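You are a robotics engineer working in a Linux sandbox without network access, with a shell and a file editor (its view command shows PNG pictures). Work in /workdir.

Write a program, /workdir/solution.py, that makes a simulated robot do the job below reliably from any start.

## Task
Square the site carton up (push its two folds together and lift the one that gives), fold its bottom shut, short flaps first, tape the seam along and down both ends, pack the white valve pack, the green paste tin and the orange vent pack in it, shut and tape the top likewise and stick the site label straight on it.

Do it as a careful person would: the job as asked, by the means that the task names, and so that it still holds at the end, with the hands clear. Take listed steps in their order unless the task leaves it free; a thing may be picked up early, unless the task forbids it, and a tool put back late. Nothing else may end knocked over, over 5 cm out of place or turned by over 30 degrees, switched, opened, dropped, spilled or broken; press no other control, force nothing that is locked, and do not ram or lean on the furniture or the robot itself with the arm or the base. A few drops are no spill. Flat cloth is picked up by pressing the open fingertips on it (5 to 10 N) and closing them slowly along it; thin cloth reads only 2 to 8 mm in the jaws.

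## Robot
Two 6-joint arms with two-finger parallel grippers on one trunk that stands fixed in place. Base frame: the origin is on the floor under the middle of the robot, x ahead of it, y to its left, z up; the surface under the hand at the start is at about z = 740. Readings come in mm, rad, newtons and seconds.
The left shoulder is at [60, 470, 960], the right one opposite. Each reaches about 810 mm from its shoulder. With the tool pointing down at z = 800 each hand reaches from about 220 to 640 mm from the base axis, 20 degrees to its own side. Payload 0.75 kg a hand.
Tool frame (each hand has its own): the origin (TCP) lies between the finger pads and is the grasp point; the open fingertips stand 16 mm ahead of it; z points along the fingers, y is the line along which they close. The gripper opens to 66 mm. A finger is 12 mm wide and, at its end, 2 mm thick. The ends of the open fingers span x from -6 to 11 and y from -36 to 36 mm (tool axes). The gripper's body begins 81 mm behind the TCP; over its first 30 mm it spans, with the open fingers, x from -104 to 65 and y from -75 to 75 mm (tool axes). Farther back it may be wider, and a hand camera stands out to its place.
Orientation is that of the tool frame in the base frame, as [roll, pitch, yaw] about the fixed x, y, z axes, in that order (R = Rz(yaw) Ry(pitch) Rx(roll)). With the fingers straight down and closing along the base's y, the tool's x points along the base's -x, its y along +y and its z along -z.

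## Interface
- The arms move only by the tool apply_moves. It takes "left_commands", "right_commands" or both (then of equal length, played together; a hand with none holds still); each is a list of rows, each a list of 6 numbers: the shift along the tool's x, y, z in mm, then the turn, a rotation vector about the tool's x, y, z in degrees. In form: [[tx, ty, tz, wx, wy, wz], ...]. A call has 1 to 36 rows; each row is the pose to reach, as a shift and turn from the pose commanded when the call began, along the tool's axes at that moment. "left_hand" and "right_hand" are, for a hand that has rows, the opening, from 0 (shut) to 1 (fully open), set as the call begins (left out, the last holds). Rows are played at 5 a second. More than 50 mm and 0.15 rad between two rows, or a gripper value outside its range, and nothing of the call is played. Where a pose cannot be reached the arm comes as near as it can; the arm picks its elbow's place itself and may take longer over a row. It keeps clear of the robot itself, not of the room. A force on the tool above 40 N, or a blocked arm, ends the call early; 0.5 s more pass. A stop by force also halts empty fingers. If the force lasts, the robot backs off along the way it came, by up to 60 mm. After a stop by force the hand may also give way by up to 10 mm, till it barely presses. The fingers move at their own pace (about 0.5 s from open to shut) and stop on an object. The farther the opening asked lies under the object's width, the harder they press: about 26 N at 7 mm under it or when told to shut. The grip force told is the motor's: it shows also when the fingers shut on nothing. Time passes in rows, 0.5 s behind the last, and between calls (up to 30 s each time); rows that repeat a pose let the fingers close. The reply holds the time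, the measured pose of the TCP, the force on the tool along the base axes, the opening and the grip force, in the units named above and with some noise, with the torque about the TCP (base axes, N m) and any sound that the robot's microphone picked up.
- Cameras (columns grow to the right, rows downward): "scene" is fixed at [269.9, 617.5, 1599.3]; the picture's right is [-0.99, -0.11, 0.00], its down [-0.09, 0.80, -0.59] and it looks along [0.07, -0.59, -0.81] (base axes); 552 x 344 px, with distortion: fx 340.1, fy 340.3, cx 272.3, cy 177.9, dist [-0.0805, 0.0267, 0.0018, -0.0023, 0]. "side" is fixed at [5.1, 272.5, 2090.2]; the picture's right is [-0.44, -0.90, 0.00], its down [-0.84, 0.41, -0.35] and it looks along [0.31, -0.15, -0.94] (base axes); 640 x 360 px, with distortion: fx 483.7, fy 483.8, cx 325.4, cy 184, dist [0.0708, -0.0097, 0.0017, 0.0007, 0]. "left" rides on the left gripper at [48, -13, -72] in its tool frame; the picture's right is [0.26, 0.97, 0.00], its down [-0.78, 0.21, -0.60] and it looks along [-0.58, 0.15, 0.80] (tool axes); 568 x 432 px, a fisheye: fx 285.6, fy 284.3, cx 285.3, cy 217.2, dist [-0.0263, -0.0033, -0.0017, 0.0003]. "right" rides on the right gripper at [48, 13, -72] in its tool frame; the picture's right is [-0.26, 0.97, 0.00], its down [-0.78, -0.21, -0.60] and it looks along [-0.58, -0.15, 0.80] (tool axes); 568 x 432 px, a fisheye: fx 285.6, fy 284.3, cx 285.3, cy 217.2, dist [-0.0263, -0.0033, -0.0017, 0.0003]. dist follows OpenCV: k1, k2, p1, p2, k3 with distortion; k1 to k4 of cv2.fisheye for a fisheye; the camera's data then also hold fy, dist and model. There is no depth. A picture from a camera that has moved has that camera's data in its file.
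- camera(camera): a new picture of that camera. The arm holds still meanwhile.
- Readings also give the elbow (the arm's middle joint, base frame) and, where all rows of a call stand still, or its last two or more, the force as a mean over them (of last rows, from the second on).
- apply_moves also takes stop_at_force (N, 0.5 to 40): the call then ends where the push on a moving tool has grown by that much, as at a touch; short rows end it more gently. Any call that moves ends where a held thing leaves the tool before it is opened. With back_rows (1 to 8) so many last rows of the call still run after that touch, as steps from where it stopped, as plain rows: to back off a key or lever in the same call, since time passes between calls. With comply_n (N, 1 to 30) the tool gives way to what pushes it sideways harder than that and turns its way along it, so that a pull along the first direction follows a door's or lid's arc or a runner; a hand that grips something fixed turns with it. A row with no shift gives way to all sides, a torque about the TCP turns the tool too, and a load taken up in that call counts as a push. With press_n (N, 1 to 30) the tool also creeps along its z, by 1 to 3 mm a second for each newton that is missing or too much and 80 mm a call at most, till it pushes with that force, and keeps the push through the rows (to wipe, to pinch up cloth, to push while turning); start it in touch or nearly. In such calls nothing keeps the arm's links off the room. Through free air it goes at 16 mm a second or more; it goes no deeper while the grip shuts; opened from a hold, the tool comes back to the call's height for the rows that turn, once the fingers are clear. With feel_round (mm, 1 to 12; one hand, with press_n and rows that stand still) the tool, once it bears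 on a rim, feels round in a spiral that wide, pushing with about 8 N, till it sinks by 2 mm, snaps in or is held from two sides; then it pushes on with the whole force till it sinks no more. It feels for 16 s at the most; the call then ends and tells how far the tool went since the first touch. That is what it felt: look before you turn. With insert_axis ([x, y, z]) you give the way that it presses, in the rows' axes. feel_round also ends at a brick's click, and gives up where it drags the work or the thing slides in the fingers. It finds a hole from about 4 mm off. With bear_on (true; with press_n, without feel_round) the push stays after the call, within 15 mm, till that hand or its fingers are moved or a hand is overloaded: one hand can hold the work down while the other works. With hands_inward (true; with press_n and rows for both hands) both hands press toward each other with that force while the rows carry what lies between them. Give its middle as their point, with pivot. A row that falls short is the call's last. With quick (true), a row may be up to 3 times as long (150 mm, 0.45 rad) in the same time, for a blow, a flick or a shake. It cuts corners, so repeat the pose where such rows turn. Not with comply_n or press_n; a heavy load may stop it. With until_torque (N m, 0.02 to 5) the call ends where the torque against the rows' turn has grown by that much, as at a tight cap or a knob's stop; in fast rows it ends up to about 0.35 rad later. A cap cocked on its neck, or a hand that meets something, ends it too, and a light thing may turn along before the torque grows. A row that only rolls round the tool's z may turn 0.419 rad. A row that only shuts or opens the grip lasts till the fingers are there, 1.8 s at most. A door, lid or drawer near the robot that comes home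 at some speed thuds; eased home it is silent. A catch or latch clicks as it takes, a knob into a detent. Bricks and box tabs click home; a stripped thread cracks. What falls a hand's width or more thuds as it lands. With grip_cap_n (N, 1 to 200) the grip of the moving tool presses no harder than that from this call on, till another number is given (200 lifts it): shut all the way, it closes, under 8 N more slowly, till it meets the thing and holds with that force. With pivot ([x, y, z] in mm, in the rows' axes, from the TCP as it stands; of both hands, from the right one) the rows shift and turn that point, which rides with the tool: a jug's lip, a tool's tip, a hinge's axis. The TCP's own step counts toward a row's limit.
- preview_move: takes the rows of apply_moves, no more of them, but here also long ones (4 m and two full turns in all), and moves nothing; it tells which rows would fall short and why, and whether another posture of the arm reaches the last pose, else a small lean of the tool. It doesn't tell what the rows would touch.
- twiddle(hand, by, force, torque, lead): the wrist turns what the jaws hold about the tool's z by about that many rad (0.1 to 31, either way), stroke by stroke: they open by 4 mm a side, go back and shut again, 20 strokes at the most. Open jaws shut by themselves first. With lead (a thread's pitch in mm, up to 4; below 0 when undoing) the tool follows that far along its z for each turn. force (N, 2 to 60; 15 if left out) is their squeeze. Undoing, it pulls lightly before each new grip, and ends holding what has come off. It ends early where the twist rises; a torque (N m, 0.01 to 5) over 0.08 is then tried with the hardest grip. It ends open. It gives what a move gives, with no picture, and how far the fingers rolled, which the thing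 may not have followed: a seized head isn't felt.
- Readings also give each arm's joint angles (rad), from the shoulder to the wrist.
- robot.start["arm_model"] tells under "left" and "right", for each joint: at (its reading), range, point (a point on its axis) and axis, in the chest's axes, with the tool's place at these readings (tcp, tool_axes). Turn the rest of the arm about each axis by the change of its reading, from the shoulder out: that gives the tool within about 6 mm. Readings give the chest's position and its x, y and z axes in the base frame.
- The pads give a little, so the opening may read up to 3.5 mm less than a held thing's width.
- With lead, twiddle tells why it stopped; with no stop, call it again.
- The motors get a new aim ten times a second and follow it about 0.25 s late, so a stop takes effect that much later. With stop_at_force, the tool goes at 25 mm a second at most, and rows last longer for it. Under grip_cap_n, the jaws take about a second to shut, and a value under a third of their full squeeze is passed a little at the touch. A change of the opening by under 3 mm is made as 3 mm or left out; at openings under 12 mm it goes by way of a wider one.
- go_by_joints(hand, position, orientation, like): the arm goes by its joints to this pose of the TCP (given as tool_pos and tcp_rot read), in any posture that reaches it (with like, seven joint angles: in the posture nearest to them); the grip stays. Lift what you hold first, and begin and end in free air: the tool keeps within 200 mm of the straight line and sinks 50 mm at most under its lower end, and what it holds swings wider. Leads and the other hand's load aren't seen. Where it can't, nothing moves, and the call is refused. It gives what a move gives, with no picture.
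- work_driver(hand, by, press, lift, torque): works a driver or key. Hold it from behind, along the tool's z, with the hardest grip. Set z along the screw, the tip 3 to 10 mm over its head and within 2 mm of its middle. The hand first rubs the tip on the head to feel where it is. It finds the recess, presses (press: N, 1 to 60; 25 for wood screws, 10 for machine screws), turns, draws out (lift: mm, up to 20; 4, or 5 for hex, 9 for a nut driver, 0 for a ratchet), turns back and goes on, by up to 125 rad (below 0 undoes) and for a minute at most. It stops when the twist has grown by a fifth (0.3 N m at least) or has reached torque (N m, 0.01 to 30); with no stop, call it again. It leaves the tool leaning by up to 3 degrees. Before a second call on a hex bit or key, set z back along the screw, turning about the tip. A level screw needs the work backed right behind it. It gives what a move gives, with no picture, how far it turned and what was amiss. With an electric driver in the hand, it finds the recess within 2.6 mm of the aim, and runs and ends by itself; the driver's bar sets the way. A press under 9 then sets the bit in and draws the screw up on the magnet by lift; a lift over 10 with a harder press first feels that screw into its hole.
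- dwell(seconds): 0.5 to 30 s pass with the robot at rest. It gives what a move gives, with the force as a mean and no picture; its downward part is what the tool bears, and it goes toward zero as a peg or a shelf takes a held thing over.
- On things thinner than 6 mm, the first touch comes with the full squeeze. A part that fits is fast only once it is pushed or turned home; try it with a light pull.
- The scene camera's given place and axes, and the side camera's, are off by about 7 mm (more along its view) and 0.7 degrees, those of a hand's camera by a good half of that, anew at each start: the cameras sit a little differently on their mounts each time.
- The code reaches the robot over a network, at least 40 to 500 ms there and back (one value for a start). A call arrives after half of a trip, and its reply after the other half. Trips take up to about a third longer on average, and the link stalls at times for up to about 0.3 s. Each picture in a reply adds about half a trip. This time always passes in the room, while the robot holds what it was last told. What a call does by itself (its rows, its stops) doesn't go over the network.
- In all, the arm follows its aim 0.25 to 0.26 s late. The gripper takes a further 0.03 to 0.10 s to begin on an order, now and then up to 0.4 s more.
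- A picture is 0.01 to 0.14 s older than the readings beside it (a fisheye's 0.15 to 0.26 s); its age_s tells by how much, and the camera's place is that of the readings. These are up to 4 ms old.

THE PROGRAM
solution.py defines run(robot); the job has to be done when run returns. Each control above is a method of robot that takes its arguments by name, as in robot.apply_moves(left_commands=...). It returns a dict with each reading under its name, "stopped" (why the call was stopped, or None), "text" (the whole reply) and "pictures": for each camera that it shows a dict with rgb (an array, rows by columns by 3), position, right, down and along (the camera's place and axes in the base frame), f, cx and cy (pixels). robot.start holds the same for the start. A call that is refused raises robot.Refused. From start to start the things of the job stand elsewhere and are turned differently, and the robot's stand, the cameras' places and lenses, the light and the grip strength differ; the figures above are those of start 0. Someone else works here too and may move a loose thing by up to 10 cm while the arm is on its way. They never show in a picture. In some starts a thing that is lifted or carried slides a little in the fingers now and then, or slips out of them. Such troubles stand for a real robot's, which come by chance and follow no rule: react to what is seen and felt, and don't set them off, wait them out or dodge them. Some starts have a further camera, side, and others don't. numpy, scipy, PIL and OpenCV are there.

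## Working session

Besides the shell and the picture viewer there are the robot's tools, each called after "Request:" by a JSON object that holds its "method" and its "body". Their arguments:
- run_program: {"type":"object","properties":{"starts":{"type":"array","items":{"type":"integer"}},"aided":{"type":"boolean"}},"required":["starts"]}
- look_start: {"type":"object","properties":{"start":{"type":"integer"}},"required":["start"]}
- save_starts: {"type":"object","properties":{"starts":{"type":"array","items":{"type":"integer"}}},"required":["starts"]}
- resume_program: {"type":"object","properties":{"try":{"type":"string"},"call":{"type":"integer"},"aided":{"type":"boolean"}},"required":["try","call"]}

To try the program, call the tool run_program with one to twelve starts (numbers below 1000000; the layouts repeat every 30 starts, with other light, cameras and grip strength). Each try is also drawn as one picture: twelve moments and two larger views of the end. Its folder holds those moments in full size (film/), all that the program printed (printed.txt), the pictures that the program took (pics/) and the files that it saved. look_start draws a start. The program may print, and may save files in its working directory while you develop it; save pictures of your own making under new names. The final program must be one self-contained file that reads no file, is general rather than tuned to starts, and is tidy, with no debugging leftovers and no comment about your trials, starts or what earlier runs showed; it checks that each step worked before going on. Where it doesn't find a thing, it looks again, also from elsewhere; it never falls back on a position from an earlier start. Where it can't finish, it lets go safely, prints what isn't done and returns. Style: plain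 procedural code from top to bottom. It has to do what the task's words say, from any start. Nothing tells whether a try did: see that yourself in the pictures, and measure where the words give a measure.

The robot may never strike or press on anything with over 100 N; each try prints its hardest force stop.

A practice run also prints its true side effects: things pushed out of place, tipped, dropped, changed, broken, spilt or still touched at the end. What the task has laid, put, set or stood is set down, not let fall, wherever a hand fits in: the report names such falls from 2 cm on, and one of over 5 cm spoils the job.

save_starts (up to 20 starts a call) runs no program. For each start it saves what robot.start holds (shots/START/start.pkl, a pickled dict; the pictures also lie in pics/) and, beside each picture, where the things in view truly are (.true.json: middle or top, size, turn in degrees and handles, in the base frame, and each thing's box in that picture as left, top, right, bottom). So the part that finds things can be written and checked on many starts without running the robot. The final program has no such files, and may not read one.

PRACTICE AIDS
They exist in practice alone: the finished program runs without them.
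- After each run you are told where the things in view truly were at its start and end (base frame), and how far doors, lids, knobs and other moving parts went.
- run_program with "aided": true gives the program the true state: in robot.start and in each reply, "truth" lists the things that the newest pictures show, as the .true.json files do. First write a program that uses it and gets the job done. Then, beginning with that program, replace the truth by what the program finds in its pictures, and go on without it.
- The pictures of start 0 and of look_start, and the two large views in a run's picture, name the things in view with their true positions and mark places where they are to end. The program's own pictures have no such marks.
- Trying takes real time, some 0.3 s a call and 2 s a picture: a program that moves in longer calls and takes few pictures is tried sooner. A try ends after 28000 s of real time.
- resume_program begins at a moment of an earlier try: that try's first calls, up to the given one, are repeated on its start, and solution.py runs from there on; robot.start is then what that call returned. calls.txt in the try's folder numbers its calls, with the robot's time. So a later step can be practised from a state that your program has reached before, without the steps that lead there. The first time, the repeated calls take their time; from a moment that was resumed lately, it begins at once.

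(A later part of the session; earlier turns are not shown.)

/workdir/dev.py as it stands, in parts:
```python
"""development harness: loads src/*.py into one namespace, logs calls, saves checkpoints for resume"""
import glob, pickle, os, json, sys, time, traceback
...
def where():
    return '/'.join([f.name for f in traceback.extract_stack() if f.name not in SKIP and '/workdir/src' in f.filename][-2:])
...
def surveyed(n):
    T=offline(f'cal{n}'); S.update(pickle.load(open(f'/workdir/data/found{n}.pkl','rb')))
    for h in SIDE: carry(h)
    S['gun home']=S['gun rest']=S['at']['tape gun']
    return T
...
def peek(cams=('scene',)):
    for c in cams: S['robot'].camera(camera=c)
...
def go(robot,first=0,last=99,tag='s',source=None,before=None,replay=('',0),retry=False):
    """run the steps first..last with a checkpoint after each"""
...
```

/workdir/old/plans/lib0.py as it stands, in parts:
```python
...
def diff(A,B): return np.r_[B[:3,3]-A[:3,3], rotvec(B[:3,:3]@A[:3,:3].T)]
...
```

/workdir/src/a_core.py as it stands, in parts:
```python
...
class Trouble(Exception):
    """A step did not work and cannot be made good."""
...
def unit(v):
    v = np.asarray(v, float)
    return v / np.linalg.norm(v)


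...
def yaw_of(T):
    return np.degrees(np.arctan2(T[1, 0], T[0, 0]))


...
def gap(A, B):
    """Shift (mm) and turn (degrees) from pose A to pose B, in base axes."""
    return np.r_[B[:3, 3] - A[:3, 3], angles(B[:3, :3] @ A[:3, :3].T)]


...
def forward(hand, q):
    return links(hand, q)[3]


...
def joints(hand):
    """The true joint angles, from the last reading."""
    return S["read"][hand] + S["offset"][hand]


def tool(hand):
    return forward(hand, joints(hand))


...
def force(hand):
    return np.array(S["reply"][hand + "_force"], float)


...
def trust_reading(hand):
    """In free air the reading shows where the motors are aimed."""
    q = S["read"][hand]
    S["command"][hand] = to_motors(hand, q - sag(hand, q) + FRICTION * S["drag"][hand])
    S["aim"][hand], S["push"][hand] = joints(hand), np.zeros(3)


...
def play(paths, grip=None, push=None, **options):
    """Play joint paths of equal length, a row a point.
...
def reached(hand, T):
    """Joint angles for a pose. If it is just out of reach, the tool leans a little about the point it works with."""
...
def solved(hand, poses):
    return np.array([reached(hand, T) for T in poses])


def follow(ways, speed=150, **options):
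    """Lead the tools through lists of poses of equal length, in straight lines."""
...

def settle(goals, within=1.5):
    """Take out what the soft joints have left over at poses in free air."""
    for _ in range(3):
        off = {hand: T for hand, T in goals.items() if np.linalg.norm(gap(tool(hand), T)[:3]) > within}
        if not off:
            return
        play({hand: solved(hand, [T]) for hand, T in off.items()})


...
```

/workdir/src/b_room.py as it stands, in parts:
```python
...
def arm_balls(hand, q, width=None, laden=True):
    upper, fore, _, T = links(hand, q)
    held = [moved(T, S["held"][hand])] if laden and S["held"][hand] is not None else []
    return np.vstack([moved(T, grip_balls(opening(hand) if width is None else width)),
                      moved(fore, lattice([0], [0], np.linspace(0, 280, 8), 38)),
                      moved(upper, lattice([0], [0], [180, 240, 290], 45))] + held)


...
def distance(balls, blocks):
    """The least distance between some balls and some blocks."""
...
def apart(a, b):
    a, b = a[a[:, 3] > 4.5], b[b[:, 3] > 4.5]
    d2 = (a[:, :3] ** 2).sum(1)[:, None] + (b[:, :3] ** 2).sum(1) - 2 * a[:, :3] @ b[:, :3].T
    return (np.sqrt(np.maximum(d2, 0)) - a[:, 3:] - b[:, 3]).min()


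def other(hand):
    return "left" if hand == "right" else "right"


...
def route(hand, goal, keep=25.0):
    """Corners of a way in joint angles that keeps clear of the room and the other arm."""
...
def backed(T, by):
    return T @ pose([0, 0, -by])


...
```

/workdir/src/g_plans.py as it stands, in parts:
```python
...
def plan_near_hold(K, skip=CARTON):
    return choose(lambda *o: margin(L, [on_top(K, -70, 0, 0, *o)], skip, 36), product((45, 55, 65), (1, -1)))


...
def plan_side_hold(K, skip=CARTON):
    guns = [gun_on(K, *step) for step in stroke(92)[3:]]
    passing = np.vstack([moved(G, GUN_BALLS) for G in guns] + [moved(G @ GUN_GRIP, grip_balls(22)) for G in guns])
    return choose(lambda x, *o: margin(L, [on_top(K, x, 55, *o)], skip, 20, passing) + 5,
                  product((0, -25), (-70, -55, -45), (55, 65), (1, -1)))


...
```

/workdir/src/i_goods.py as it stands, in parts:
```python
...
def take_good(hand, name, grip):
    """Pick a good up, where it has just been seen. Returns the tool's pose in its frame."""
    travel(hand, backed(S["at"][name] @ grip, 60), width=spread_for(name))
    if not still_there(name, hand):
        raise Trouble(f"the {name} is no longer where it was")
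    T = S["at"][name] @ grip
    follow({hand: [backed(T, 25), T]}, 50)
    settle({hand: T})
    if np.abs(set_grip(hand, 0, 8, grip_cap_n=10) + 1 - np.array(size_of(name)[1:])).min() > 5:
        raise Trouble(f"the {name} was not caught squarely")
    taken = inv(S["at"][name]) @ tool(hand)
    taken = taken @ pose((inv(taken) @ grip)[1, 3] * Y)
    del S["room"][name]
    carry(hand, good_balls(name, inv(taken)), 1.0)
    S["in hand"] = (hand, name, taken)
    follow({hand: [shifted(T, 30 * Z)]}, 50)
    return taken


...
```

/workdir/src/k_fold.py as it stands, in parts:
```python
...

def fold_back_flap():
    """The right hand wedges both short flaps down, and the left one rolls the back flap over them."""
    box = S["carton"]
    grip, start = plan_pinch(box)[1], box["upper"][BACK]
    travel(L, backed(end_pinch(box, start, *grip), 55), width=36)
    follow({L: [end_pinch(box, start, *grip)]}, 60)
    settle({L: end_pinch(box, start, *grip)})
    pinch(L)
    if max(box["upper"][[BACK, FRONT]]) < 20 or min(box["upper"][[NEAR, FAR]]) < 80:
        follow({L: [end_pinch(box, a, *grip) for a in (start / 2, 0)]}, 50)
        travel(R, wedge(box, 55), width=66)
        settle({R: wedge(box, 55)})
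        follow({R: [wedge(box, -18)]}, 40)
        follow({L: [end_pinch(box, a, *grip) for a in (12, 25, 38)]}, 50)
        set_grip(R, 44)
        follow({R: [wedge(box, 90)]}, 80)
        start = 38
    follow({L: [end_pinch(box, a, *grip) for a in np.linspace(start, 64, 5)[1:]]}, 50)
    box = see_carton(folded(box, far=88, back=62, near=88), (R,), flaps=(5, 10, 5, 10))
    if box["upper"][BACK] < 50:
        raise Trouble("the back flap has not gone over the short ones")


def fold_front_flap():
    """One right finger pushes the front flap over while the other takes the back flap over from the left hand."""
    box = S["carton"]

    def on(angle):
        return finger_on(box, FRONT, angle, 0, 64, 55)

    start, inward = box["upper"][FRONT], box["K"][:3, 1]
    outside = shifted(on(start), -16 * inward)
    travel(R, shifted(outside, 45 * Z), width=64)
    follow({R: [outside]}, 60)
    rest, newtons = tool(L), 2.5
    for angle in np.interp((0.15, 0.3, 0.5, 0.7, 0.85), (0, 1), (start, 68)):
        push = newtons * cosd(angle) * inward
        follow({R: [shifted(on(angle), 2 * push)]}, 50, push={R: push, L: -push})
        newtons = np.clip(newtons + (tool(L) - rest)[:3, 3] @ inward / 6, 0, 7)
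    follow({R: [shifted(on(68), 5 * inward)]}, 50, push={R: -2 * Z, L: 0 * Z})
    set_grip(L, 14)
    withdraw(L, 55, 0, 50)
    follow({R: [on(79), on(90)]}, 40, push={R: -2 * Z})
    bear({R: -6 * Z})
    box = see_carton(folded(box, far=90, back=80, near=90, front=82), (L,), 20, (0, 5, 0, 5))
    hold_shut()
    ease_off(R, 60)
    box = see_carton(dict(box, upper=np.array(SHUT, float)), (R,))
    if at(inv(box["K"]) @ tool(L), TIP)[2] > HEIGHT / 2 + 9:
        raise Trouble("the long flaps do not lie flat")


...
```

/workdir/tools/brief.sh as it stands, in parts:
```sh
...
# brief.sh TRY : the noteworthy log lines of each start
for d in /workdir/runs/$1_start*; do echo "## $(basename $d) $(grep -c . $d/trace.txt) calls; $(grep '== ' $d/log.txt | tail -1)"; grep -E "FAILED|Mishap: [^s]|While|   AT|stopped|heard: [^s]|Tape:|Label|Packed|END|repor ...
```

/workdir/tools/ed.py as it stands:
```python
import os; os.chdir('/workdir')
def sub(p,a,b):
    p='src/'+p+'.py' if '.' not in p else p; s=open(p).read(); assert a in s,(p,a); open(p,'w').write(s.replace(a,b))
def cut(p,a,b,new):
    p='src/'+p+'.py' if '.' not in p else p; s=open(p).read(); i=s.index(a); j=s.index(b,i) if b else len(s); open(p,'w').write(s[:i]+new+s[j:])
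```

```bash
cd /workdir && cat > tools/settlefit.py <<'EOF'
import sys,os,shutil,types; sys.path.insert(0,'/workdir')
tr=sys.argv[1]; d='/tmp/x_'+tr; shutil.rmtree(d,ignore_errors=True); os.makedirs(d); os.chdir(d)
import dev; from dev import *
dev.checkpoint=lambda n:None; dev.watch=lambda:None
rec=[]; f=dev.play
lg=dev.let_go
def let_go2(): peek(); lg()
dev.let_go=let_go2
def play2(paths,**k):
    caller=traceback.extract_stack()[-2].name
    pre={h:(joints(h).copy(),S['drag'][h].copy(),S['push'][h].any(),force(h)) for h in paths}
    f(paths,**k)
    for h in paths:
        if not pre[h][2] and not k.get('push'): rec.append((caller,where(),h,S['robot'].n,pre[h][0],pre[h][1],np.array(paths[h]),S['drag'][h].copy(),joints(h).copy()))
dev.play=play2
go(types.SimpleNamespace(start={},Refused=KeyError),1,14,replay=(tr,10000),retry=True)
pickle.dump(rec,open(f'/workdir/data/settle_{tr}.pkl','wb')); sys.stdout.write(open('log.txt').read()[-200:]+str(len(rec))+'\n')
EOF
for t in 73 78; do python3 tools/settlefit.py 094_start$t | tail -2 & done; wait; for t in 61 69; do python3 tools/settlefit.py 094_start$t | tail -2 & done; wait
```

```text
  File "/workdir/dev.py", line 146, in go
    try: attempt(STEPS[k][1]) if retry else STEPS[k][1]()
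         ~~~~~~~^^^^^^^^^^^^^
  File "/workdir/src/z_run.py", line 86, in attempt
    return step()
  File "/workdir/src/j_square.py", line 46, in prepare_squaring
    F = see("flat carton")
  File "/workdir/src/h_look.py", line 33, in see
    views = [view for hand in hands for view in peer(hand, target, away + 100 * (name == "flat carton"), bearing)]
                                                ~~~~^^^^^^^^^^^^^^^^^^^^^^^^^^^^^^^^^^^^^^^^^^^^^^^^^^^^^^^^^^^^^
  File "/workdir/src/h_look.py", line 25, in peer
    return first_sight(hand, (aimed(hand, target, (away + farther) * turn((heading + aside) * Z) @ turn(slope * Y) @ X, roll)
                              for farther, aside, slope, roll in options))
  File "/workdir/src/h_look.py", line 17, in first_sight
    travel(hand, T, width=66)
    ~~~~~~^^^^^^^^^^^^^^^^^^^
  File "/workdir/src/b_room.py", line 163, in travel
    swing({hand: q}, speed, grip=None if width is None or wider else {hand: width})
    ~~~~~^^^^^^^^^^^^^^^^^^^^^^^^^^^^^^^^^^^^^^^^^^^^^^^^^^^^^^^^^^^^^^^^^^^^^^^^^^
  File "/workdir/src/a_core.py", line 341, in swing
    play(paced({hand: np.linspace(S["aim"][hand], q, 16) for hand, q in goals.items()}, speed), **options)
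    ~~~~^^^^^^^^^^^^^^^^^^^^^^^^^^^^^^^^^^^^^^^^^^^^^^^^^^^^^^^^^^^^^^^^^^^^^^^^^^^^^^^^^^^^^^^^^^^^^^^^^^
  File "/workdir/tools/settlefit.py", line 12, in play2
    f(paths,**k)
    ~^^^^^^^^^^^
  File "/workdir/src/a_core.py", line 273, in play
    reply = S["robot"].apply_moves(**call)
            ^^^^^^^^^^^^^^^^^^^^^^
  File "/workdir/dev.py", line 20, in __getattr__
    f = getattr(s.r, k)
AttributeError: 'types.SimpleNamespace' object has no attribute 'apply_moves'

During handling of the above exception, another exception occurred:

Traceback (most recent call last):
  File "/workdir/tools/settlefit.py", line 16, in <module>
    go(types.SimpleNamespace(start={},Refused=KeyError),1,14,replay=(tr,10000),retry=True)
    ~~^^^^^^^^^^^^^^^^^^^^^^^^^^^^^^^^^^^^^^^^^^^^^^^^^^^^^^^^^^^^^^^^^^^^^^^^^^^^^^^^^^^^
  File "/workdir/dev.py", line 148, in go
    log('FAILED',repr(e),' < '.join(f'{f.name}:{f.lineno}' for f in traceback.extract_tb(e.__traceback__)[::-1] if f.name!='wrapped')); peek(); return
                                                                                                                                        ~~~~^^
  File "/workdir/dev.py", line 68, in peek
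    for c in cams: S['robot'].camera(camera=c)
                   ^^^^^^^^^^^^^^^^^
  File "/workdir/dev.py", line 20, in __getattr__
    f = getattr(s.r, k)
AttributeError: 'types.SimpleNamespace' object has no attribute 'camera'
Traceback (most recent call last):
  File "/workdir/dev.py", line 146, in go
    try: attempt(STEPS[k][1]) if retry else STEPS[k][1]()
         ~~~~~~~^^^^^^^^^^^^^
  File "/workdir/src/z_run.py", line 86, in attempt
    return step()
  File "/workdir/src/j_square.py", line 46, in prepare_squaring
    F = see("flat carton")
  File "/workdir/src/h_look.py", line 33, in see
    views = [view for hand in hands for view in peer(hand, target, away + 100 * (name == "flat carton"), bearing)]
                                                ~~~~^^^^^^^^^^^^^^^^^^^^^^^^^^^^^^^^^^^^^^^^^^^^^^^^^^^^^^^^^^^^^
  File "/workdir/src/h_look.py", line 25, in peer
    return first_sight(hand, (aimed(hand, target, (away + farther) * turn((heading + aside) * Z) @ turn(slope * Y) @ X, roll)
  File "/workdir/src/h_look.py", line 17, in first_sight
    travel(hand, T, width=66)
    ~~~~~~^^^^^^^^^^^^^^^^^^^
  File "/workdir/src/b_room.py", line 163, in travel
    swing({hand: q}, speed, grip=None if width is None or wider else {hand: width})
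    ~~~~~^^^^^^^^^^^^^^^^^^^^^^^^^^^^^^^^^^^^^^^^^^^^^^^^^^^^^^^^^^^^^^^^^^^^^^^^^^
  File "/workdir/src/a_core.py", line 341, in swing
    play(paced({hand: np.linspace(S["aim"][hand], q, 16) for hand, q in goals.items()}, speed), **options)
    ~~~~^^^^^^^^^^^^^^^^^^^^^^^^^^^^^^^^^^^^^^^^^^^^^^^^^^^^^^^^^^^^^^^^^^^^^^^^^^^^^^^^^^^^^^^^^^^^^^^^^^
  File "/workdir/tools/settlefit.py", line 12, in play2
    f(paths,**k)
    ~^^^^^^^^^^^
  File "/workdir/src/a_core.py", line 273, in play
    reply = S["robot"].apply_moves(**call)
            ^^^^^^^^^^^^^^^^^^^^^^
  File "/workdir/dev.py", line 20, in __getattr__
    f = getattr(s.r, k)
AttributeError: 'types.SimpleNamespace' object has no attribute 'apply_moves'

During handling of the above exception, another exception occurred:

Traceback (most recent call last):
  File "/workdir/tools/settlefit.py", line 16, in <module>
    go(types.SimpleNamespace(start={},Refused=KeyError),1,14,replay=(tr,10000),retry=True)
    ~~^^^^^^^^^^^^^^^^^^^^^^^^^^^^^^^^^^^^^^^^^^^^^^^^^^^^^^^^^^^^^^^^^^^^^^^^^^^^^^^^^^^^
  File "/workdir/dev.py", line 148, in go
    log('FAILED',repr(e),' < '.join(f'{f.name}:{f.lineno}' for f in traceback.extract_tb(e.__traceback__)[::-1] if f.name!='wrapped')); peek(); return
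                                                                                                                                        ~~~~^^
  File "/workdir/dev.py", line 68, in peek
    for c in cams: S['robot'].camera(camera=c)
                   ^^^^^^^^^^^^^^^^^
  File "/workdir/dev.py", line 20, in __getattr__
    f = getattr(s.r, k)
AttributeError: 'types.SimpleNamespace' object has no attribute 'camera'
Traceback (most recent call last):
  File "/workdir/dev.py", line 146, in go
    try: attempt(STEPS[k][1]) if retry else STEPS[k][1]()
         ~~~~~~~^^^^^^^^^^^^^
  File "/workdir/src/z_run.py", line 86, in attempt
    return step()
  File "/workdir/src/j_square.py", line 46, in prepare_squaring
    F = see("flat carton")
  File "/workdir/src/h_look.py", line 33, in see
    views = [view for hand in hands for view in peer(hand, target, away + 100 * (name == "flat carton"), bearing)]
                                                ~~~~^^^^^^^^^^^^^^^^^^^^^^^^^^^^^^^^^^^^^^^^^^^^^^^^^^^^^^^^^^^^^
  File "/workdir/src/h_look.py", line 25, in peer
    return first_sight(hand, (aimed(hand, target, (away + farther) * turn((heading + aside) * Z) @ turn(slope * Y) @ X, roll)
  File "/workdir/src/h_look.py", line 17, in first_sight
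    travel(hand, T, width=66)
    ~~~~~~^^^^^^^^^^^^^^^^^^^
  File "/workdir/src/b_room.py", line 163, in travel
    swing({hand: q}, speed, grip=None if width is None or wider else {hand: width})
    ~~~~~^^^^^^^^^^^^^^^^^^^^^^^^^^^^^^^^^^^^^^^^^^^^^^^^^^^^^^^^^^^^^^^^^^^^^^^^^^
  File "/workdir/src/a_core.py", line 341, in swing
    play(paced({hand: np.linspace(S["aim"][hand], q, 16) for hand, q in goals.items()}, speed), **options)
    ~~~~^^^^^^^^^^^^^^^^^^^^^^^^^^^^^^^^^^^^^^^^^^^^^^^^^^^^^^^^^^^^^^^^^^^^^^^^^^^^^^^^^^^^^^^^^^^^^^^^^^
  File "/workdir/tools/settlefit.py", line 12, in play2
    f(paths,**k)
    ~^^^^^^^^^^^
  File "/workdir/src/a_core.py", line 273, in play
    reply = S["robot"].apply_moves(**call)
            ^^^^^^^^^^^^^^^^^^^^^^
  File "/workdir/dev.py", line 20, in __getattr__
    f = getattr(s.r, k)
AttributeError: 'types.SimpleNamespace' object has no attribute 'apply_moves'

During handling of the above exception, another exception occurred:

Traceback (most recent call last):
  File "/workdir/tools/settlefit.py", line 16, in <module>
    go(types.SimpleNamespace(start={},Refused=KeyError),1,14,replay=(tr,10000),retry=True)
    ~~^^^^^^^^^^^^^^^^^^^^^^^^^^^^^^^^^^^^^^^^^^^^^^^^^^^^^^^^^^^^^^^^^^^^^^^^^^^^^^^^^^^^
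  File "/workdir/dev.py", line 148, in go
    log('FAILED',repr(e),' < '.join(f'{f.name}:{f.lineno}' for f in traceback.extract_tb(e.__traceback__)[::-1] if f.name!='wrapped')); peek(); return
                                                                                                                                        ~~~~^^
  File "/workdir/dev.py", line 68, in peek
    for c in cams: S['robot'].camera(camera=c)
                   ^^^^^^^^^^^^^^^^^
  File "/workdir/dev.py", line 20, in __getattr__
    f = getattr(s.r, k)
AttributeError: 'types.SimpleNamespace' object has no attribute 'camera'
Traceback (most recent call last):
  File "/workdir/dev.py", line 146, in go
    try: attempt(STEPS[k][1]) if retry else STEPS[k][1]()
         ~~~~~~~^^^^^^^^^^^^^
  File "/workdir/src/z_run.py", line 86, in attempt
    return step()
  File "/workdir/src/j_square.py", line 46, in prepare_squaring
    F = see("flat carton")
  File "/workdir/src/h_look.py", line 33, in see
    views = [view for hand in hands for view in peer(hand, target, away + 100 * (name == "flat carton"), bearing)]
                                                ~~~~^^^^^^^^^^^^^^^^^^^^^^^^^^^^^^^^^^^^^^^^^^^^^^^^^^^^^^^^^^^^^
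  File "/workdir/src/h_look.py", line 25, in peer
    return first_sight(hand, (aimed(hand, target, (away + farther) * turn((heading + aside) * Z) @ turn(slope * Y) @ X, roll)
  File "/workdir/src/h_look.py", line 17, in first_sight
    travel(hand, T, width=66)
    ~~~~~~^^^^^^^^^^^^^^^^^^^
  File "/workdir/src/b_room.py", line 163, in travel
    swing({hand: q}, speed, grip=None if width is None or wider else {hand: width})
    ~~~~~^^^^^^^^^^^^^^^^^^^^^^^^^^^^^^^^^^^^^^^^^^^^^^^^^^^^^^^^^^^^^^^^^^^^^^^^^^
  File "/workdir/src/a_core.py", line 341, in swing
    play(paced({hand: np.linspace(S["aim"][hand], q, 16) for hand, q in goals.items()}, speed), **options)
    ~~~~^^^^^^^^^^^^^^^^^^^^^^^^^^^^^^^^^^^^^^^^^^^^^^^^^^^^^^^^^^^^^^^^^^^^^^^^^^^^^^^^^^^^^^^^^^^^^^^^^^
  File "/workdir/tools/settlefit.py", line 12, in play2
    f(paths,**k)
    ~^^^^^^^^^^^
  File "/workdir/src/a_core.py", line 273, in play
    reply = S["robot"].apply_moves(**call)
            ^^^^^^^^^^^^^^^^^^^^^^
  File "/workdir/dev.py", line 20, in __getattr__
    f = getattr(s.r, k)
AttributeError: 'types.SimpleNamespace' object has no attribute 'apply_moves'

During handling of the above exception, another exception occurred:

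Traceback (most recent call last):
  File "/workdir/tools/settlefit.py", line 16, in <module>
    go(types.SimpleNamespace(start={},Refused=KeyError),1,14,replay=(tr,10000),retry=True)
    ~~^^^^^^^^^^^^^^^^^^^^^^^^^^^^^^^^^^^^^^^^^^^^^^^^^^^^^^^^^^^^^^^^^^^^^^^^^^^^^^^^^^^^
  File "/workdir/dev.py", line 148, in go
    log('FAILED',repr(e),' < '.join(f'{f.name}:{f.lineno}' for f in traceback.extract_tb(e.__traceback__)[::-1] if f.name!='wrapped')); peek(); return
                                                                                                                                        ~~~~^^
  File "/workdir/dev.py", line 68, in peek
    for c in cams: S['robot'].camera(camera=c)
                   ^^^^^^^^^^^^^^^^^
  File "/workdir/dev.py", line 20, in __getattr__
    f = getattr(s.r, k)
AttributeError: 'types.SimpleNamespace' object has no attribute 'camera'
```

```bash
cd /workdir && sed -i 's/Refused=KeyError)/Refused=KeyError,apply_moves=None,camera=None,dwell=None)/' tools/settlefit.py && for t in 73 78; do python3 tools/settlefit.py 094_start$t 2>&1 | tail -2 | cut -c1-200 & done; wait; for t in 61 69; do python3 tools/settlefit.py 094_start$t 2>&1 | tail -2 | cut -c1-200 & done; wait
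```

```text
 865 END t=1697
368
 877 END t=1714
363
 865 END t=1888
358
 903 END t=1866
365
```

```bash
cd /workdir && cat > /tmp/t.py <<'EOF'
import pickle,glob,numpy as np,cv2
W=420;H=300
im=np.full((2*H,3*W,3),255,np.uint8)
cols=[(255,0,0),(0,160,0),(0,0,255),(200,0,200)]
for c,f in enumerate(sorted(glob.glob('/workdir/data/settle_094*'))):
    rec=pickle.load(open(f,'rb'))
    for caller,wh,h,n,q0,d0,path,d1,q1 in rec:
        for j in range(3):
            want=np.degrees(path[-1,j]-q0[j]); err=np.degrees(q1[j]-path[-1,j]); dd=d1[j]-d0[j]
            row=0 if caller=='settle' else 1
            x=dd+0.08*np.random.randn()
            cv2.circle(im,(int(j*W+W/2+x*85),int(row*H+H/2-err*100)),2,cols[c],-1 if h=='right' else 1)
for j in range(3):
    for r in range(2):
        cv2.rectangle(im,(j*W,r*H),(j*W+W,r*H+H),(0,0,0)); cv2.line(im,(j*W,r*H+H//2),(j*W+W,r*H+H//2),(150,150,150))
        cv2.putText(im,f'q{j+1} '+('settle','other')[r]+' err(+-1.5deg) vs ddrag',(j*W+5,r*H+15),0,0.45,(0,0,0))
cv2.imwrite('/workdir/view/a.png',im)
EOF
python3 /tmp/t.py
```

```text
(no output)
```

View /workdir/view/a.png

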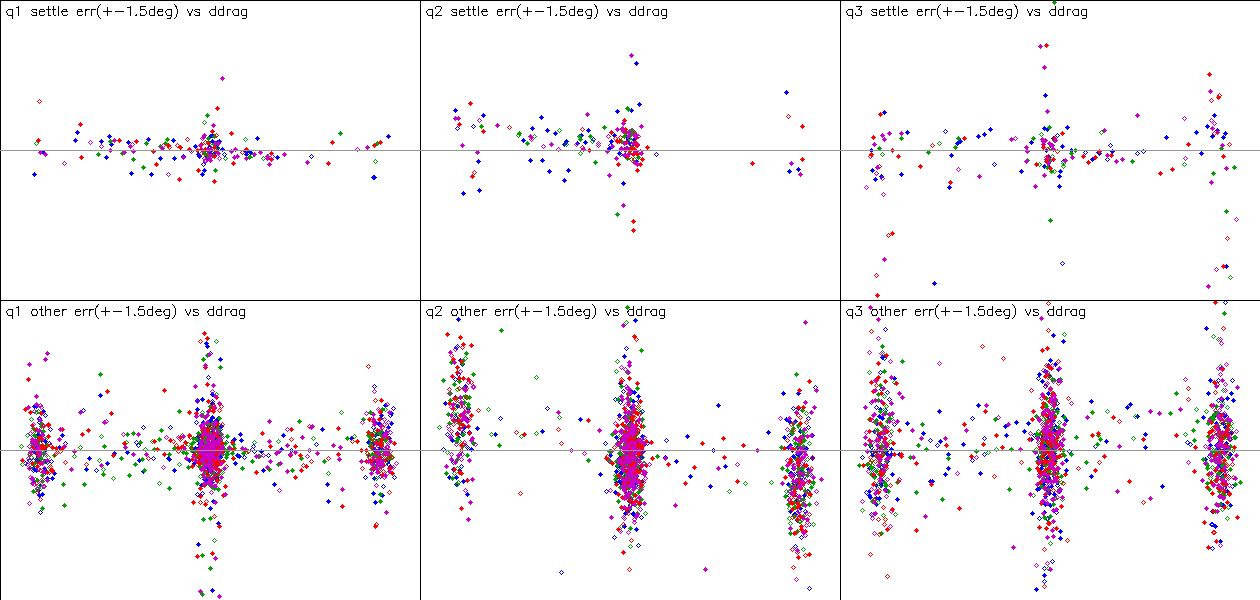

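```bash
cd /workdir && cat > /tmp/t.py <<'EOF'
import sys; sys.path.insert(0,'/workdir')
from dev import *
np.set_printoptions(precision=2)
surveyed(13); fin=[]
for f in sorted(glob.glob('/workdir/data/settle_094*')):
    rec=pickle.load(open(f,'rb')); i=0
    while i<len(rec):
        if rec[i][0]!='settle': i+=1; continue
        j=i
        while rec[j+1][0]=='settle': j+=1
        h=rec[i][2]; goal=rec[i][6][-1]; e=lambda q:np.linalg.norm((forward(h,q)-forward(h,goal))[:3,3])
        errs=[e(rec[i][4])]+[e(r[8]) for r in rec[i:j+1]]; fin.append((errs[0],errs[-1]))
        if errs[-1]>3 or max(errs[1:])>6:
            print(f[-6:-4],rec[i][1].split('/')[-1],h[0],rec[i][3],np.round(errs,1),np.degrees(goal).round())
            for r in rec[i:j+1]: print('      want',np.degrees(goal-r[4])[1:3],'drag',r[5][1:3],r[7][1:3],'got',np.degrees(r[8]-r[4])[1:3])
        i=j+1
print(len(fin),np.percentile(fin,[50,90,97,100],axis=0).T)
EOF
python3 /tmp/t.py
```

```text
61 roll r 328 [6.6 6.6 0.2] [ 15.  22.  69.  32.  64. -53.]
      want [-0.86  0.36] drag [-1.  1.] [-1.  1.] got [0. 0.]
      want [-0.86  0.36] drag [-1.  1.] [-1.  1.] got [-0.9   0.35]
61 take_good r 554 [2.5 2.3 3.7 7.8] [ 68.  66.  38.  11.  51. -25.]
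      want [-0.48  1.25] drag [ 1. -1.] [-1.  1.] got [-0.09  0.09]
      want [-0.39  1.16] drag [-1.  1.] [-1.  1.] got [-0.    0.89]
      want [-0.39  0.27] drag [-1.  1.] [-1.  1.] got [-0.01  0.81]
61 take_gun r 691 [2.  1.  2.4 3.2] [-34.  32. 124. 117.  30.  30.]
      want [0.15 0.06] drag [ 1. -1.] [ 1.   -0.49] got [ 0.29 -0.04]
      want [-0.14  0.1 ] drag [ 1.   -0.49] [-0.22  0.38] got [-0.04  0.08]
      want [-0.1   0.02] drag [-0.22  0.38] [-1.   0.5] got [-0.3   0.05]
73 take_good l 63 [8.2 7.9 1.6 3.1] [55. 61. 44.  0. 75. 56.]
      want [ 0.9  -0.58] drag [1. 1.] [ 1. -1.] got [ 1.11 -1.83]
      want [-0.2   1.25] drag [ 1. -1.] [-0.74  1.  ] got [-0.43  1.79]
      want [ 0.22 -0.54] drag [-0.74  1.  ] [ 1. -1.] got [ 0.55 -0.61]
73 take_good r 557 [2.8 7.2 2.6 3.7] [62. 64. 43. -1. 46.  2.]
      want [-0.25  0.74] drag [ 1. -1.] [-1.  1.] got [0.01 1.49]
      want [-0.26 -0.76] drag [-1.  1.] [-1. -1.] got [ 0.04 -1.6 ]
      want [-0.3   0.84] drag [-1. -1.] [-1.  1.] got [-0.25  1.36]
73 roll r 744 [6.1 6.1 0.7] [ 93.  38.  78. -71.  79.  45.]
      want [ 0.81 -1.04] drag [1. 1.] [1. 1.] got [0. 0.]
      want [ 0.81 -1.04] drag [1. 1.] [ 1. -1.] got [ 0.6  -0.69]
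78 roll r 290 [7.2 7.1 0.4] [ 15.  25.  64.  33.  69. -58.]
      want [-0.99  0.42] drag [-1.  1.] [-1.  1.] got [-0.05  0.06]
      want [-0.94  0.36] drag [-1.  1.] [-1.  1.] got [-0.96  0.45]
78 take_good r 435 [2.  6.  4.5 5.2] [66. 64. 42. -7. 48. 14.]
      want [-0.23  0.4 ] drag [ 1. -1.] [-1.  1.] got [0.08 0.61]
      want [-0.31 -0.22] drag [-1.  1.] [-1.  -0.9] got [-0.05 -1.31]
      want [-0.26  1.09] drag [-1.  -0.9] [-1.  1.] got [-0.12  1.67]
78 take_good r 490 [2.5 2.9 3.2 3.2] [ 50.  63.  44. -20.  52.  44.]
      want [0.01 0.25] drag [ 1. -1.] [1. 1.] got [0.18 0.3 ]
      want [-0.17 -0.04] drag [1. 1.] [-0.53  0.6 ] got [0.07 0.06]
      want [-0.24 -0.1 ] drag [-0.53  0.6 ] [-1.  -0.3] got [ 0.11 -0.37]
98 [[2.52 4.31 6.13 8.19]
 [1.08 2.43 3.25 7.78]]
```

```bash
cd /workdir && python3 - <<'EOF'
import sys,re,glob; sys.path.insert(0,'tools')
from ed import *
sub('src/a_core.py','''def settle(goals, within=1.5):
    """Take out what the soft joints have left over at poses in free air."""
    for _ in range(3):
        off = {hand: T for hand, T in goals.items() if np.linalg.norm(gap(tool(hand), T)[:3]) > within}
        if not off:
            return
        play({hand: solved(hand, [T]) for hand, T in off.items()})
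''','''def settle(hand, T, within=1.5):
    """Take out what the soft joints have left over at a pose in free air."""
    for _ in range(3):
        short = gap(tool(hand), T)[:3]
        if np.linalg.norm(short) < within:
            return
        trust_reading(hand)
        play({hand: [reached(hand, T)]})
        if gap(tool(hand), T)[:3] @ unit(short) > 8:
            raise Trouble(f"something is in the {hand} hand's way")
''')
for f in sorted(glob.glob('src/*.py')):
    s=open(f).read(); t=re.sub(r'settle\(\{(\w+): (.*)\}((?:, \d)?)\)', r'settle(\1, \2\3)', s)
    if t!=s: open(f,'w').write(t)
sub('src/i_goods.py','''    follow({hand: [backed(T, 25), T]}, 50)
    settle(hand, T)''','''    follow({hand: [backed(T, 25), T]}, 50)
    settle(hand, T, 3)''')
EOF
grep -n "settle(" src/*.py tools/dry.py; cat runs/093_start78/calls.txt | awk '{print $1,$2,substr($4,1,1)}' | awk 'NR>1 && $3=="a" && p=="d"{print "let_go near",$1,$2} {p=$3}'; cat runs/093_start69/calls.txt | awk '{print $1,$2,substr($4,1,1)}' | awk 'NR>1 && $3=="a" && p=="d"{print "let_go near",$1,$2} {p=$3}'; grep "==" runs/094_start78/log.txt | head -8
```

```text
src/a_core.py:344:def settle(hand, T, within=1.5):
src/i_goods.py:46:    settle(hand, T, 3)
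src/i_goods.py:120:    settle(hand, poses[0])
src/i_goods.py:223:    settle(hand, up[0])
src/i_goods.py:299:    settle(R, T, 1)
src/j_square.py:180:    settle(R, entry[0])
src/k_fold.py:23:        settle(R, on(start, start, BOARD))
src/k_fold.py:45:    settle(L, end_pinch(box, start, *grip))
src/k_fold.py:50:        settle(R, wedge(box, 55))
src/k_fold.py:149:            settle(R, way[-1], 3)
src/l_pack.py:38:    settle(R, inward[0])
src/l_pack.py:42:    settle(R, inward[2])
src/l_pack.py:75:    settle(L, peeling(skew)[0], 1)
src/l_pack.py:77:    settle(L, peeling(skew)[1], 1)
src/l_pack.py:84:    settle(L, laying(K, -28, 80, skew))
let_go near 316 609.1
let_go near 610 1237.8
let_go near 189 413.0
   0 == 0 look the bench over t=0
  45 == 1 make room t=85
 109 == 2 square the carton up t=212
 163 == 3 stand it up t=322
 180 == 4 fold its bottom shut t=364
 268 == 5 tape the bottom t=520
 352 == 6 turn it over t=701
 377 == 7 pack the valve pack t=774
```

```bash
cd /workdir && awk 'NR>=268 && NR<=330{printf "%s %.1f%s; ", $1, $2-t, substr($4,1,1)} {t=$2}' runs/093_start78/calls.txt; echo; echo; paste <(awk '{printf "%.1f\n", $2-t; t=$2}' runs/094_start78/calls.txt) runs/094_start78/trace.txt | sed -n 238,318p | awk '{printf "%s %s %s %s; ", $2,$1,$4,$5}' | sed 's/first_sight/fs/g; s/fold_front_flap/fff/g; s/fold_back_flap/fbf/g'; ls runs/093_start78/film; ls runs/093_start78/pics | tr '\n' ' ' | sed 's/[0-9]*_[a-z]*.json//g' | cut -c1-100
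```

```text
268 2.0a; 269 1.0d; 270 0.1c; 271 3.1a; 272 1.0d; 273 0.1c; 274 3.2a; 275 1.1d; 276 0.1c; 277 5.4a; 278 1.1d; 279 0.1c; 280 2.7a; 281 0.8a; 282 0.8a; 283 0.9a; 284 1.7a; 285 1.1d; 286 0.1c; 287 2.9a; 288 4.5a; 289 4.2a; 290 3.2a; 291 1.0d; 292 0.1c; 293 2.4a; 294 1.8a; 295 0.8a; 296 0.8a; 297 2.0a; 298 3.0a; 299 0.8a; 300 0.8a; 301 2.2a; 302 2.2a; 303 2.2a; 304 2.2a; 305 2.4a; 306 0.9a; 307 0.8a; 308 2.3a; 309 4.0a; 310 4.2a; 311 1.4a; 312 1.6a; 313 2.9a; 314 2.3a; 315 2.1d; 316 1.3a; 317 4.0a; 318 1.6a; 319 3.1a; 320 5.2a; 321 5.0a; 322 1.1d; 323 0.1c; 324 3.3a; 325 1.7a; 326 1.9a; 327 1.9a; 328 1.0a; 329 6.3a; 330 1.6a; 

238 0.1 fs:18 right; 239 3.2 travel:163 R12; 240 1.8 fff:72 R6; 241 1.8 fff:76 L6; 242 1.4 fff:76 L4; 243 1.4 fff:76 L4; 244 1.4 fff:76 L4; 245 1.4 fff:76 L4; 246 1.4 fff:78 L4; 247 1.4 fff:79 L3; 248 2.1 withdraw:179 L8; 249 1.6 fff:81 R5; 250 1.4 fff:82 R4; 251 2.3 travel:163 L8; 252 1.9 travel:163 L7; 253 1.6 travel:165 L3; 254 1.1 fs:18 ; 255 0.1 fs:18 left; 256 1.1 see_carton:123 ; 257 0.1 see_carton:123 right; 258 3.6 travel:163 L14; 259 2.6 travel:163 L10; 260 1.8 press_down:98 L6; 261 1.4 press_down:99 L4; 262 1.4 ease_off:103 R4; 263 2.0 withdraw:179 R7; 264 1.1 see_carton:123 ; 265 0.0 see_carton:123 left; 266 3.1 travel:163 R12; 267 1.1 fs:18 ; 268 0.1 fs:18 right; 269 3.2 travel:163 R12; 270 1.1 fs:18 ; 271 0.0 fs:18 right; 272 5.3 travel:163 R21; 273 1.1 still_there:57 ; 274 0.0 still_there:57 right; 275 2.7 take_gun:298 R10; 276 0.8 take_gun:299 R1; 277 0.8 take_gun:299 R1; 278 0.8 take_gun:299 R1; 279 1.8 take_gun:300 R5; 280 1.0 take_gun:303 ; 281 0.1 take_gun:303 right; 282 2.9 take_gun:307 R11; 283 4.5 travel:163 R19; 284 4.4 travel:163 R19; 285 3.2 travel:163 R13; 286 1.0 see_held_gun:320 ; 287 0.1 see_held_gun:320 right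; 288 2.3 tape_seam:168 L4; 289 1.8 roll:145 R6; 290 0.7 roll:149 R1; 291 0.9 roll:149 R1; 292 1.9 roll:145 R7; 293 3.0 roll:145 R12; 294 0.8 roll:145 R1; 295 0.9 roll:145 R1; 296 2.2 roll:145 R8; 297 2.2 roll:145 R8; 298 2.2 roll:145 R8; 299 2.2 roll:145 R8; 300 2.4 roll:145 R9; 301 0.8 roll:145 R1; 302 0.8 roll:145 R1; 303 2.4 roll:145 R9; 304 3.8 roll:145 R16; 305 4.2 roll:145 R18; 306 1.5 tape_seam:180 L4; 307 1.6 tape_seam:181 L5; 308 2.2 travel:163 L5; 309 3.6 travel:163 L15; 310 5.8 travel:163 L26; 311 3.1 travel:163 L12; 312 1.6 press_down:98 L5; 313 1.7 press_down:99 L4; 314 3.4 roll:145 R14; 315 3.4 roll:145 R14; 316 5.0 roll:145 R22; 317 1.6 roll:145 R5; 318 2.2 roll:145 R8; 00_0s.png
01_65s.png
02_133s.png
03_214s.png
04_302s.png
05_461s.png
06_636s.png
07_919s.png
08_1074s.png
09_1326s.png
10_1552s.png
11_1872s.png
 000_left.png  000_right.png  000_scene.png  000_side.png  005_left.png  009_left.png  012_left.png 
```

```bash
cd /workdir && cat tools/dry.py
```

```text
"""dry run without physics: perfect world, logs the tightest clearances per step"""
import sys; sys.path.insert(0,'/workdir')
import dev
from dev import *
G=vars(dev); TIGHT={}; COUNT={}
def fake_play(paths,grip=None,push=None,**o):
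    push=push or {}; w=where(); COUNT['rows']=COUNT.get('rows',0)+len(next(iter(paths.values())))+3
    for h,x in (grip or {}).items(): S['reply'][h+'_grip_width']=x
    n=len(next(iter(paths.values())))
    for k in list(range(0,n,2))+[n-1]:
        q={h:paths[h][k] if h in paths else S['aim'][h] for h in SIDE}; B={h:arm_balls(h,q[h]) for h in SIDE}
        d={'arms':apart(B[L],B[R])}
        for h in paths:
            body=arm_balls(h,q[h],laden=False)[len(FINGER)*2:]
            for name,bl in S['room'].items(): d[h[0]+':'+name]=distance(body if name in('carton','flat carton','bench') or 'take' in w or 'stick' in w or 'set_down' in w else B[h],bl)
            d[h[0]+':ease']=3*ease(q[h])
        for name,v in d.items():
            if v<TIGHT.get((w,name),8): TIGHT[(w,name)]=v
    for h in paths: S['aim'][h]=np.array(paths[h][-1]); S['read'][h]=S['aim'][h]-S['offset'][h]; S['push'][h]=push.get(h,np.zeros(3))
    return False
def fake_grip(hand,width,rows=3,**o):
    f=sys._getframe(1); n=f.f_code.co_name
    if width==0: width={'pinch':2.6,'take_gun':21.8}.get(n,0) if n!='take_good' else size_of(f.f_locals['name'])[1]-.6
    S['reply'][hand+'_grip_width']=width; return width
def fake_look(hand): COUNT['pics']=COUNT.get('pics',0)+1; return dict(name=hand)
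def fake_find(name,*a): return True
G.update(play=fake_play,set_grip=fake_grip,look=fake_look,find=fake_find,fit=lambda shape,guess,*a,**k:(np.array(guess,float),.9,0),print=lambda *a:None)
for k,v in dict(swing_flaps=lambda b,v:b,tape_laid=lambda *a:True,seen_inside=lambda *a:True,see_label=lambda *a:np.zeros(3),stains=lambda *a:np.zeros(3)).items(): G[k]=v
first=int(os.environ.get('FIRST',1)); last=int(os.environ.get('LAST',99))
for n in map(int,sys.argv[1:]) if sys.argv[1:] else range(30):
    S.clear(); surveyed(n); TIGHT.clear(); COUNT.clear(); out=[]; t00=time.time()
    if first>1: S.update(pickle.load(open(f'/tmp/dry{n}_{first}.pkl','rb')))
    for k in range(first,min(last+1,len(STEPS))):
        t0=time.time(); r0=COUNT.get('rows',0)
        try: STEPS[k][1]()
        except Exception as e:
            out.append(f'\n   FAILED {k} {e!r} '+' < '.join(f'{f.name}:{f.lineno}' for f in traceback.extract_tb(e.__traceback__)[::-1])); break
        out.append(f"{k}:{(COUNT.get('rows',0)-r0)/5:.0f}/{time.time()-t0:.0f}")
        pickle.dump({k:v for k,v in S.items() if k!='robot'},open(f'/tmp/dry{n}_{k+1}.pkl','wb'))
    print(n,'pics',COUNT.get('pics'),' '.join(out)); t=[f'{w} {x} {v:.0f}' for (w,x),v in TIGHT.items() if v<float(os.environ.get('BELOW',4)) and not(x[2:]=='carton' and w.split('/')[-1] in('fold_short','carry_carton','pack','square_up'))]
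    if t: print('    ','; '.join(t),flush=True)
```

```bash
cd /workdir && mkdir -p /tmp/v94 && cat > tools/routes.py <<'EOF'
import sys,os,shutil,types; sys.path.insert(0,'/workdir')
tr=sys.argv[1]; d='/tmp/x_'+tr; shutil.rmtree(d,ignore_errors=True); os.makedirs(d); os.chdir(d)
import dev; from dev import *
dev.checkpoint=lambda n:None; dev.watch=lambda:None
def old_settle(hand,T,within=1.5):
    if sys._getframe(1).f_code.co_name=='take_good': within=1.5
    for _ in range(3):
        if np.linalg.norm(gap(tool(hand),T)[:3])<=within: return
        dev.play({hand:solved(hand,[T])})
if tr<'095': dev.settle=old_settle
lg=dev.let_go
def let_go2(): peek(); lg()
dev.let_go=let_go2
import copy
f=dev.route; rec=[]
def route2(hand,goal):
    w=f(hand,goal); rec.append((S['robot'].n,'/'.join(x.name for x in traceback.extract_stack()[-4:-2]),hand,goal,w,copy.deepcopy({k:v for k,v in S.items() if k!='robot'}))); return w
dev.route=route2
go(types.SimpleNamespace(start={},Refused=KeyError,apply_moves=None,camera=None,dwell=None),1,14,replay=(tr,10000),retry=True)
pickle.dump(rec,open(f'/workdir/data/routes_{tr}.pkl','wb')); sys.stdout.write(open('log.txt').read()[-60:]+str(len(rec))+'\n')
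EOF
for t in 73 78; do python3 tools/routes.py 094_start$t 2>&1 | tail -2 | cut -c1-200 & done; wait; for t in 61 69; do python3 tools/routes.py 094_start$t 2>&1 | tail -2 | cut -c1-200 & done; wait
cat > tools/routerep.py <<'EOF'
import sys; sys.path.insert(0,'/workdir')
from dev import *
redo=len(sys.argv)>1; tot=0; length=0
for f in sorted(glob.glob('/workdir/data/routes_*')):
    for n,wh,hand,goal,w,state in pickle.load(open(f,'rb')):
        S.update(state); t=time.time()
        if redo:
            try: w=route(hand,goal)
            except Trouble: print(f[-6:-4],n,wh,'NO WAY'); continue
        t=time.time()-t; tot+=t; length+=(np.abs(np.diff(w,axis=0))@LEVERS).sum()
        qs=np.vstack([np.linspace(a,b,40) for a,b in zip(w,w[1:])]); P=arm_balls(other(hand),S['aim'][other(hand)])
        names=list(S['room'])+['partner']
        D=np.array([[distance(b,bl) for bl in S['room'].values()]+[apart(b,P)] for b in (arm_balls(hand,q) for q in qs)])
        bad=[f'{names[k]} {D[0,k]:.0f}>{D[:,k].min():.0f}@{D[:,k].argmin()/40:.1f}>{D[-1,k]:.0f}' for k in range(len(names)) if D[:,k].min()<min(16,D[0,k]-3,D[-1,k]-3)]
        if bad or t>3 or 'tape_seam/press' in wh: print(f[-6:-4],n,wh,hand[0],len(w)-1,'%.1fs'%t,'q5min %.0f'%np.degrees(qs[:,4].min()),'len %.0f'%(np.abs(np.diff(w,axis=0))@LEVERS).sum(),'; '.join(bad))
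print('time',tot,'length',length)
EOF
python3 tools/routerep.py
```

```text
 865 END t=1697
138
 877 END t=1714
143
 865 END t=1888
137
 903 END t=1866
153
61 345 tape_seam/press_down l 4 0.0s q5min 44 len 3403 
61 722 tape_seam/press_down l 2 0.0s q5min 27 len 1705 
69 342 tape_seam/press_down l 5 0.0s q5min 42 len 2952 
69 757 tape_seam/press_down l 5 0.0s q5min 30 len 3210 
73 333 tape_seam/press_down l 4 0.0s q5min 51 len 3094 
73 733 tape_seam/press_down l 2 0.0s q5min 27 len 1756 
78 307 tape_seam/press_down l 4 0.0s q5min 47 len 2961 
78 719 tape_seam/press_down l 4 0.0s q5min 21 len 2793 
time 0.00033473968505859375 length 728120.4352930678
```

```bash
cd /workdir && cat > /tmp/t.py <<'EOF'
import sys; sys.path.insert(0,'/workdir')
from dev import *
for f in sorted(glob.glob('/workdir/data/routes_*')):
    for n,wh,hand,goal,w,state in pickle.load(open(f,'rb')):
        if 'tape_seam/press' not in wh: continue
        S.update(state); K=S['carton']['K']; P=arm_balls(R,S['aim'][R])
        print(f[-6:-4],n,'K',K[:3,3].round(),round(yaw_of(K)),plan_near_hold(K),plan_side_hold(K))
        if f[-6:-4]=='78' or n==722:
          for q in w:
            b=arm_balls(L,q); d={k:distance(b,bl) for k,bl in S['room'].items()}; d['P']=apart(b,P); T=inv(K)@forward(L,q)
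            print('   ',np.degrees(q).round(),at(T,TIP).round(),' '.join(f'{k}:{v:.0f}' for k,v in d.items() if v<50))
          qs=np.linspace(w[0],w[-1],11)
          print('    straight: carton',[round(distance(arm_balls(L,q),S['room']['carton'])) for q in qs],'P',[round(apart(arm_balls(L,q),P)) for q in qs])
EOF
python3 /tmp/t.py | sed 's/np.float64//g; s/\(\.[0-9]\)[0-9]*/\1/g'
```

```text
61 345 K [ 412. -156.  867.] -29 ((57.2), (45, 1)) ((39.7), (0, -70, 55, 1))
61 722 K [ 414. -157.  793.] -42 ((40.0), (45, 1)) ((31.9), (0, -55, 55, -1))
    [  69.   39.   81.  -46.   27. -117.] [-89.   4.  65.] stand:38 carton:10
    [ 47.  30.  74.   4.  51. -65.] [-103.  168.  123.] 
    [ 45.  59.  43.  55.  52. -77.] [-0. 55. 82.] carton:26
    straight: carton [10, -3, -4, -5, -5, -6, -6, -5, -4, 2, 26] P [68, 50, 45, 35, 23, 20, 31, 30, 12, 25, 50]
69 342 K [ 427. -146.  866.] -29 ((61.0), (45, 1)) ((36.9), (0, -70, 55, 1))
69 757 K [ 438. -166.  792.] -35 ((45.4), (45, 1)) ((30.6), (0, -55, 55, 1))
73 333 K [ 416. -161.  867.] -27 ((46.5), (45, 1)) ((41.2), (0, -70, 55, 1))
73 733 K [ 423. -153.  793.] -43 ((48.6), (45, 1)) ((22.5), (0, -55, 55, -1))
78 307 K [ 403. -163.  866.] -22 ((36.8), (45, 1)) ((56.0), (0, -70, 55, 1))
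    [  78.   45.   55.  -43.   59. -110.] [-89.   7.  65.] carton:9
    [  85.   40.   57.  -51.   58. -103.] [-136.  -45.  132.] P:47
    [ 86.  -1.  42. -23.  67. -71.] [-291.   98.  571.] 
    [47. 20. 42. 40. 53. 69.] [-63. 100. 445.] 
    [ 47.  45.  56.  52.  47. 109.] [ 0. 55. 82.] carton:26
    straight: carton [9, -4, -5, -4, -5, -6, -7, -6, -5, 1, 26] P [70, 54, 45, 32, 38, -16, 23, 15, 23, 31, 50]
78 719 K [ 410. -152.  792.] -41 ((35.3), (45, 1)) ((28.4), (0, -55, 55, 1))
    [  70.   38.   82.  -47.   26. -116.] [-87.   1.  66.] stand:35 carton:11
    [  81.   38.   75.  -53.   21. -109.] [-111. -145.  128.] 
    [ 54.  32.  85. -32.  32. -38.] [-82. 170.  81.] 
    [44. 28. 40. 43. 49. 60.] [-32.  94. 455.] 
    [ 45.  57.  48.  57.  50. 100.] [-0. 55. 82.] feeder:44 carton:26 P:47
    straight: carton [11, -2, -4, -4, -5, -4, -5, -5, -5, -2, 26] P [66, 52, 39, 34, 14, -5, 38, 23, 37, 35, 47]
```

```bash
cd /workdir && cat > solution.py <<'EOF'
def run(robot):
    print(robot.start['text'][:1100])
    for c in ('scene','side','left','right'): robot.camera(camera=c)
EOF
```

```text
(no output)
```

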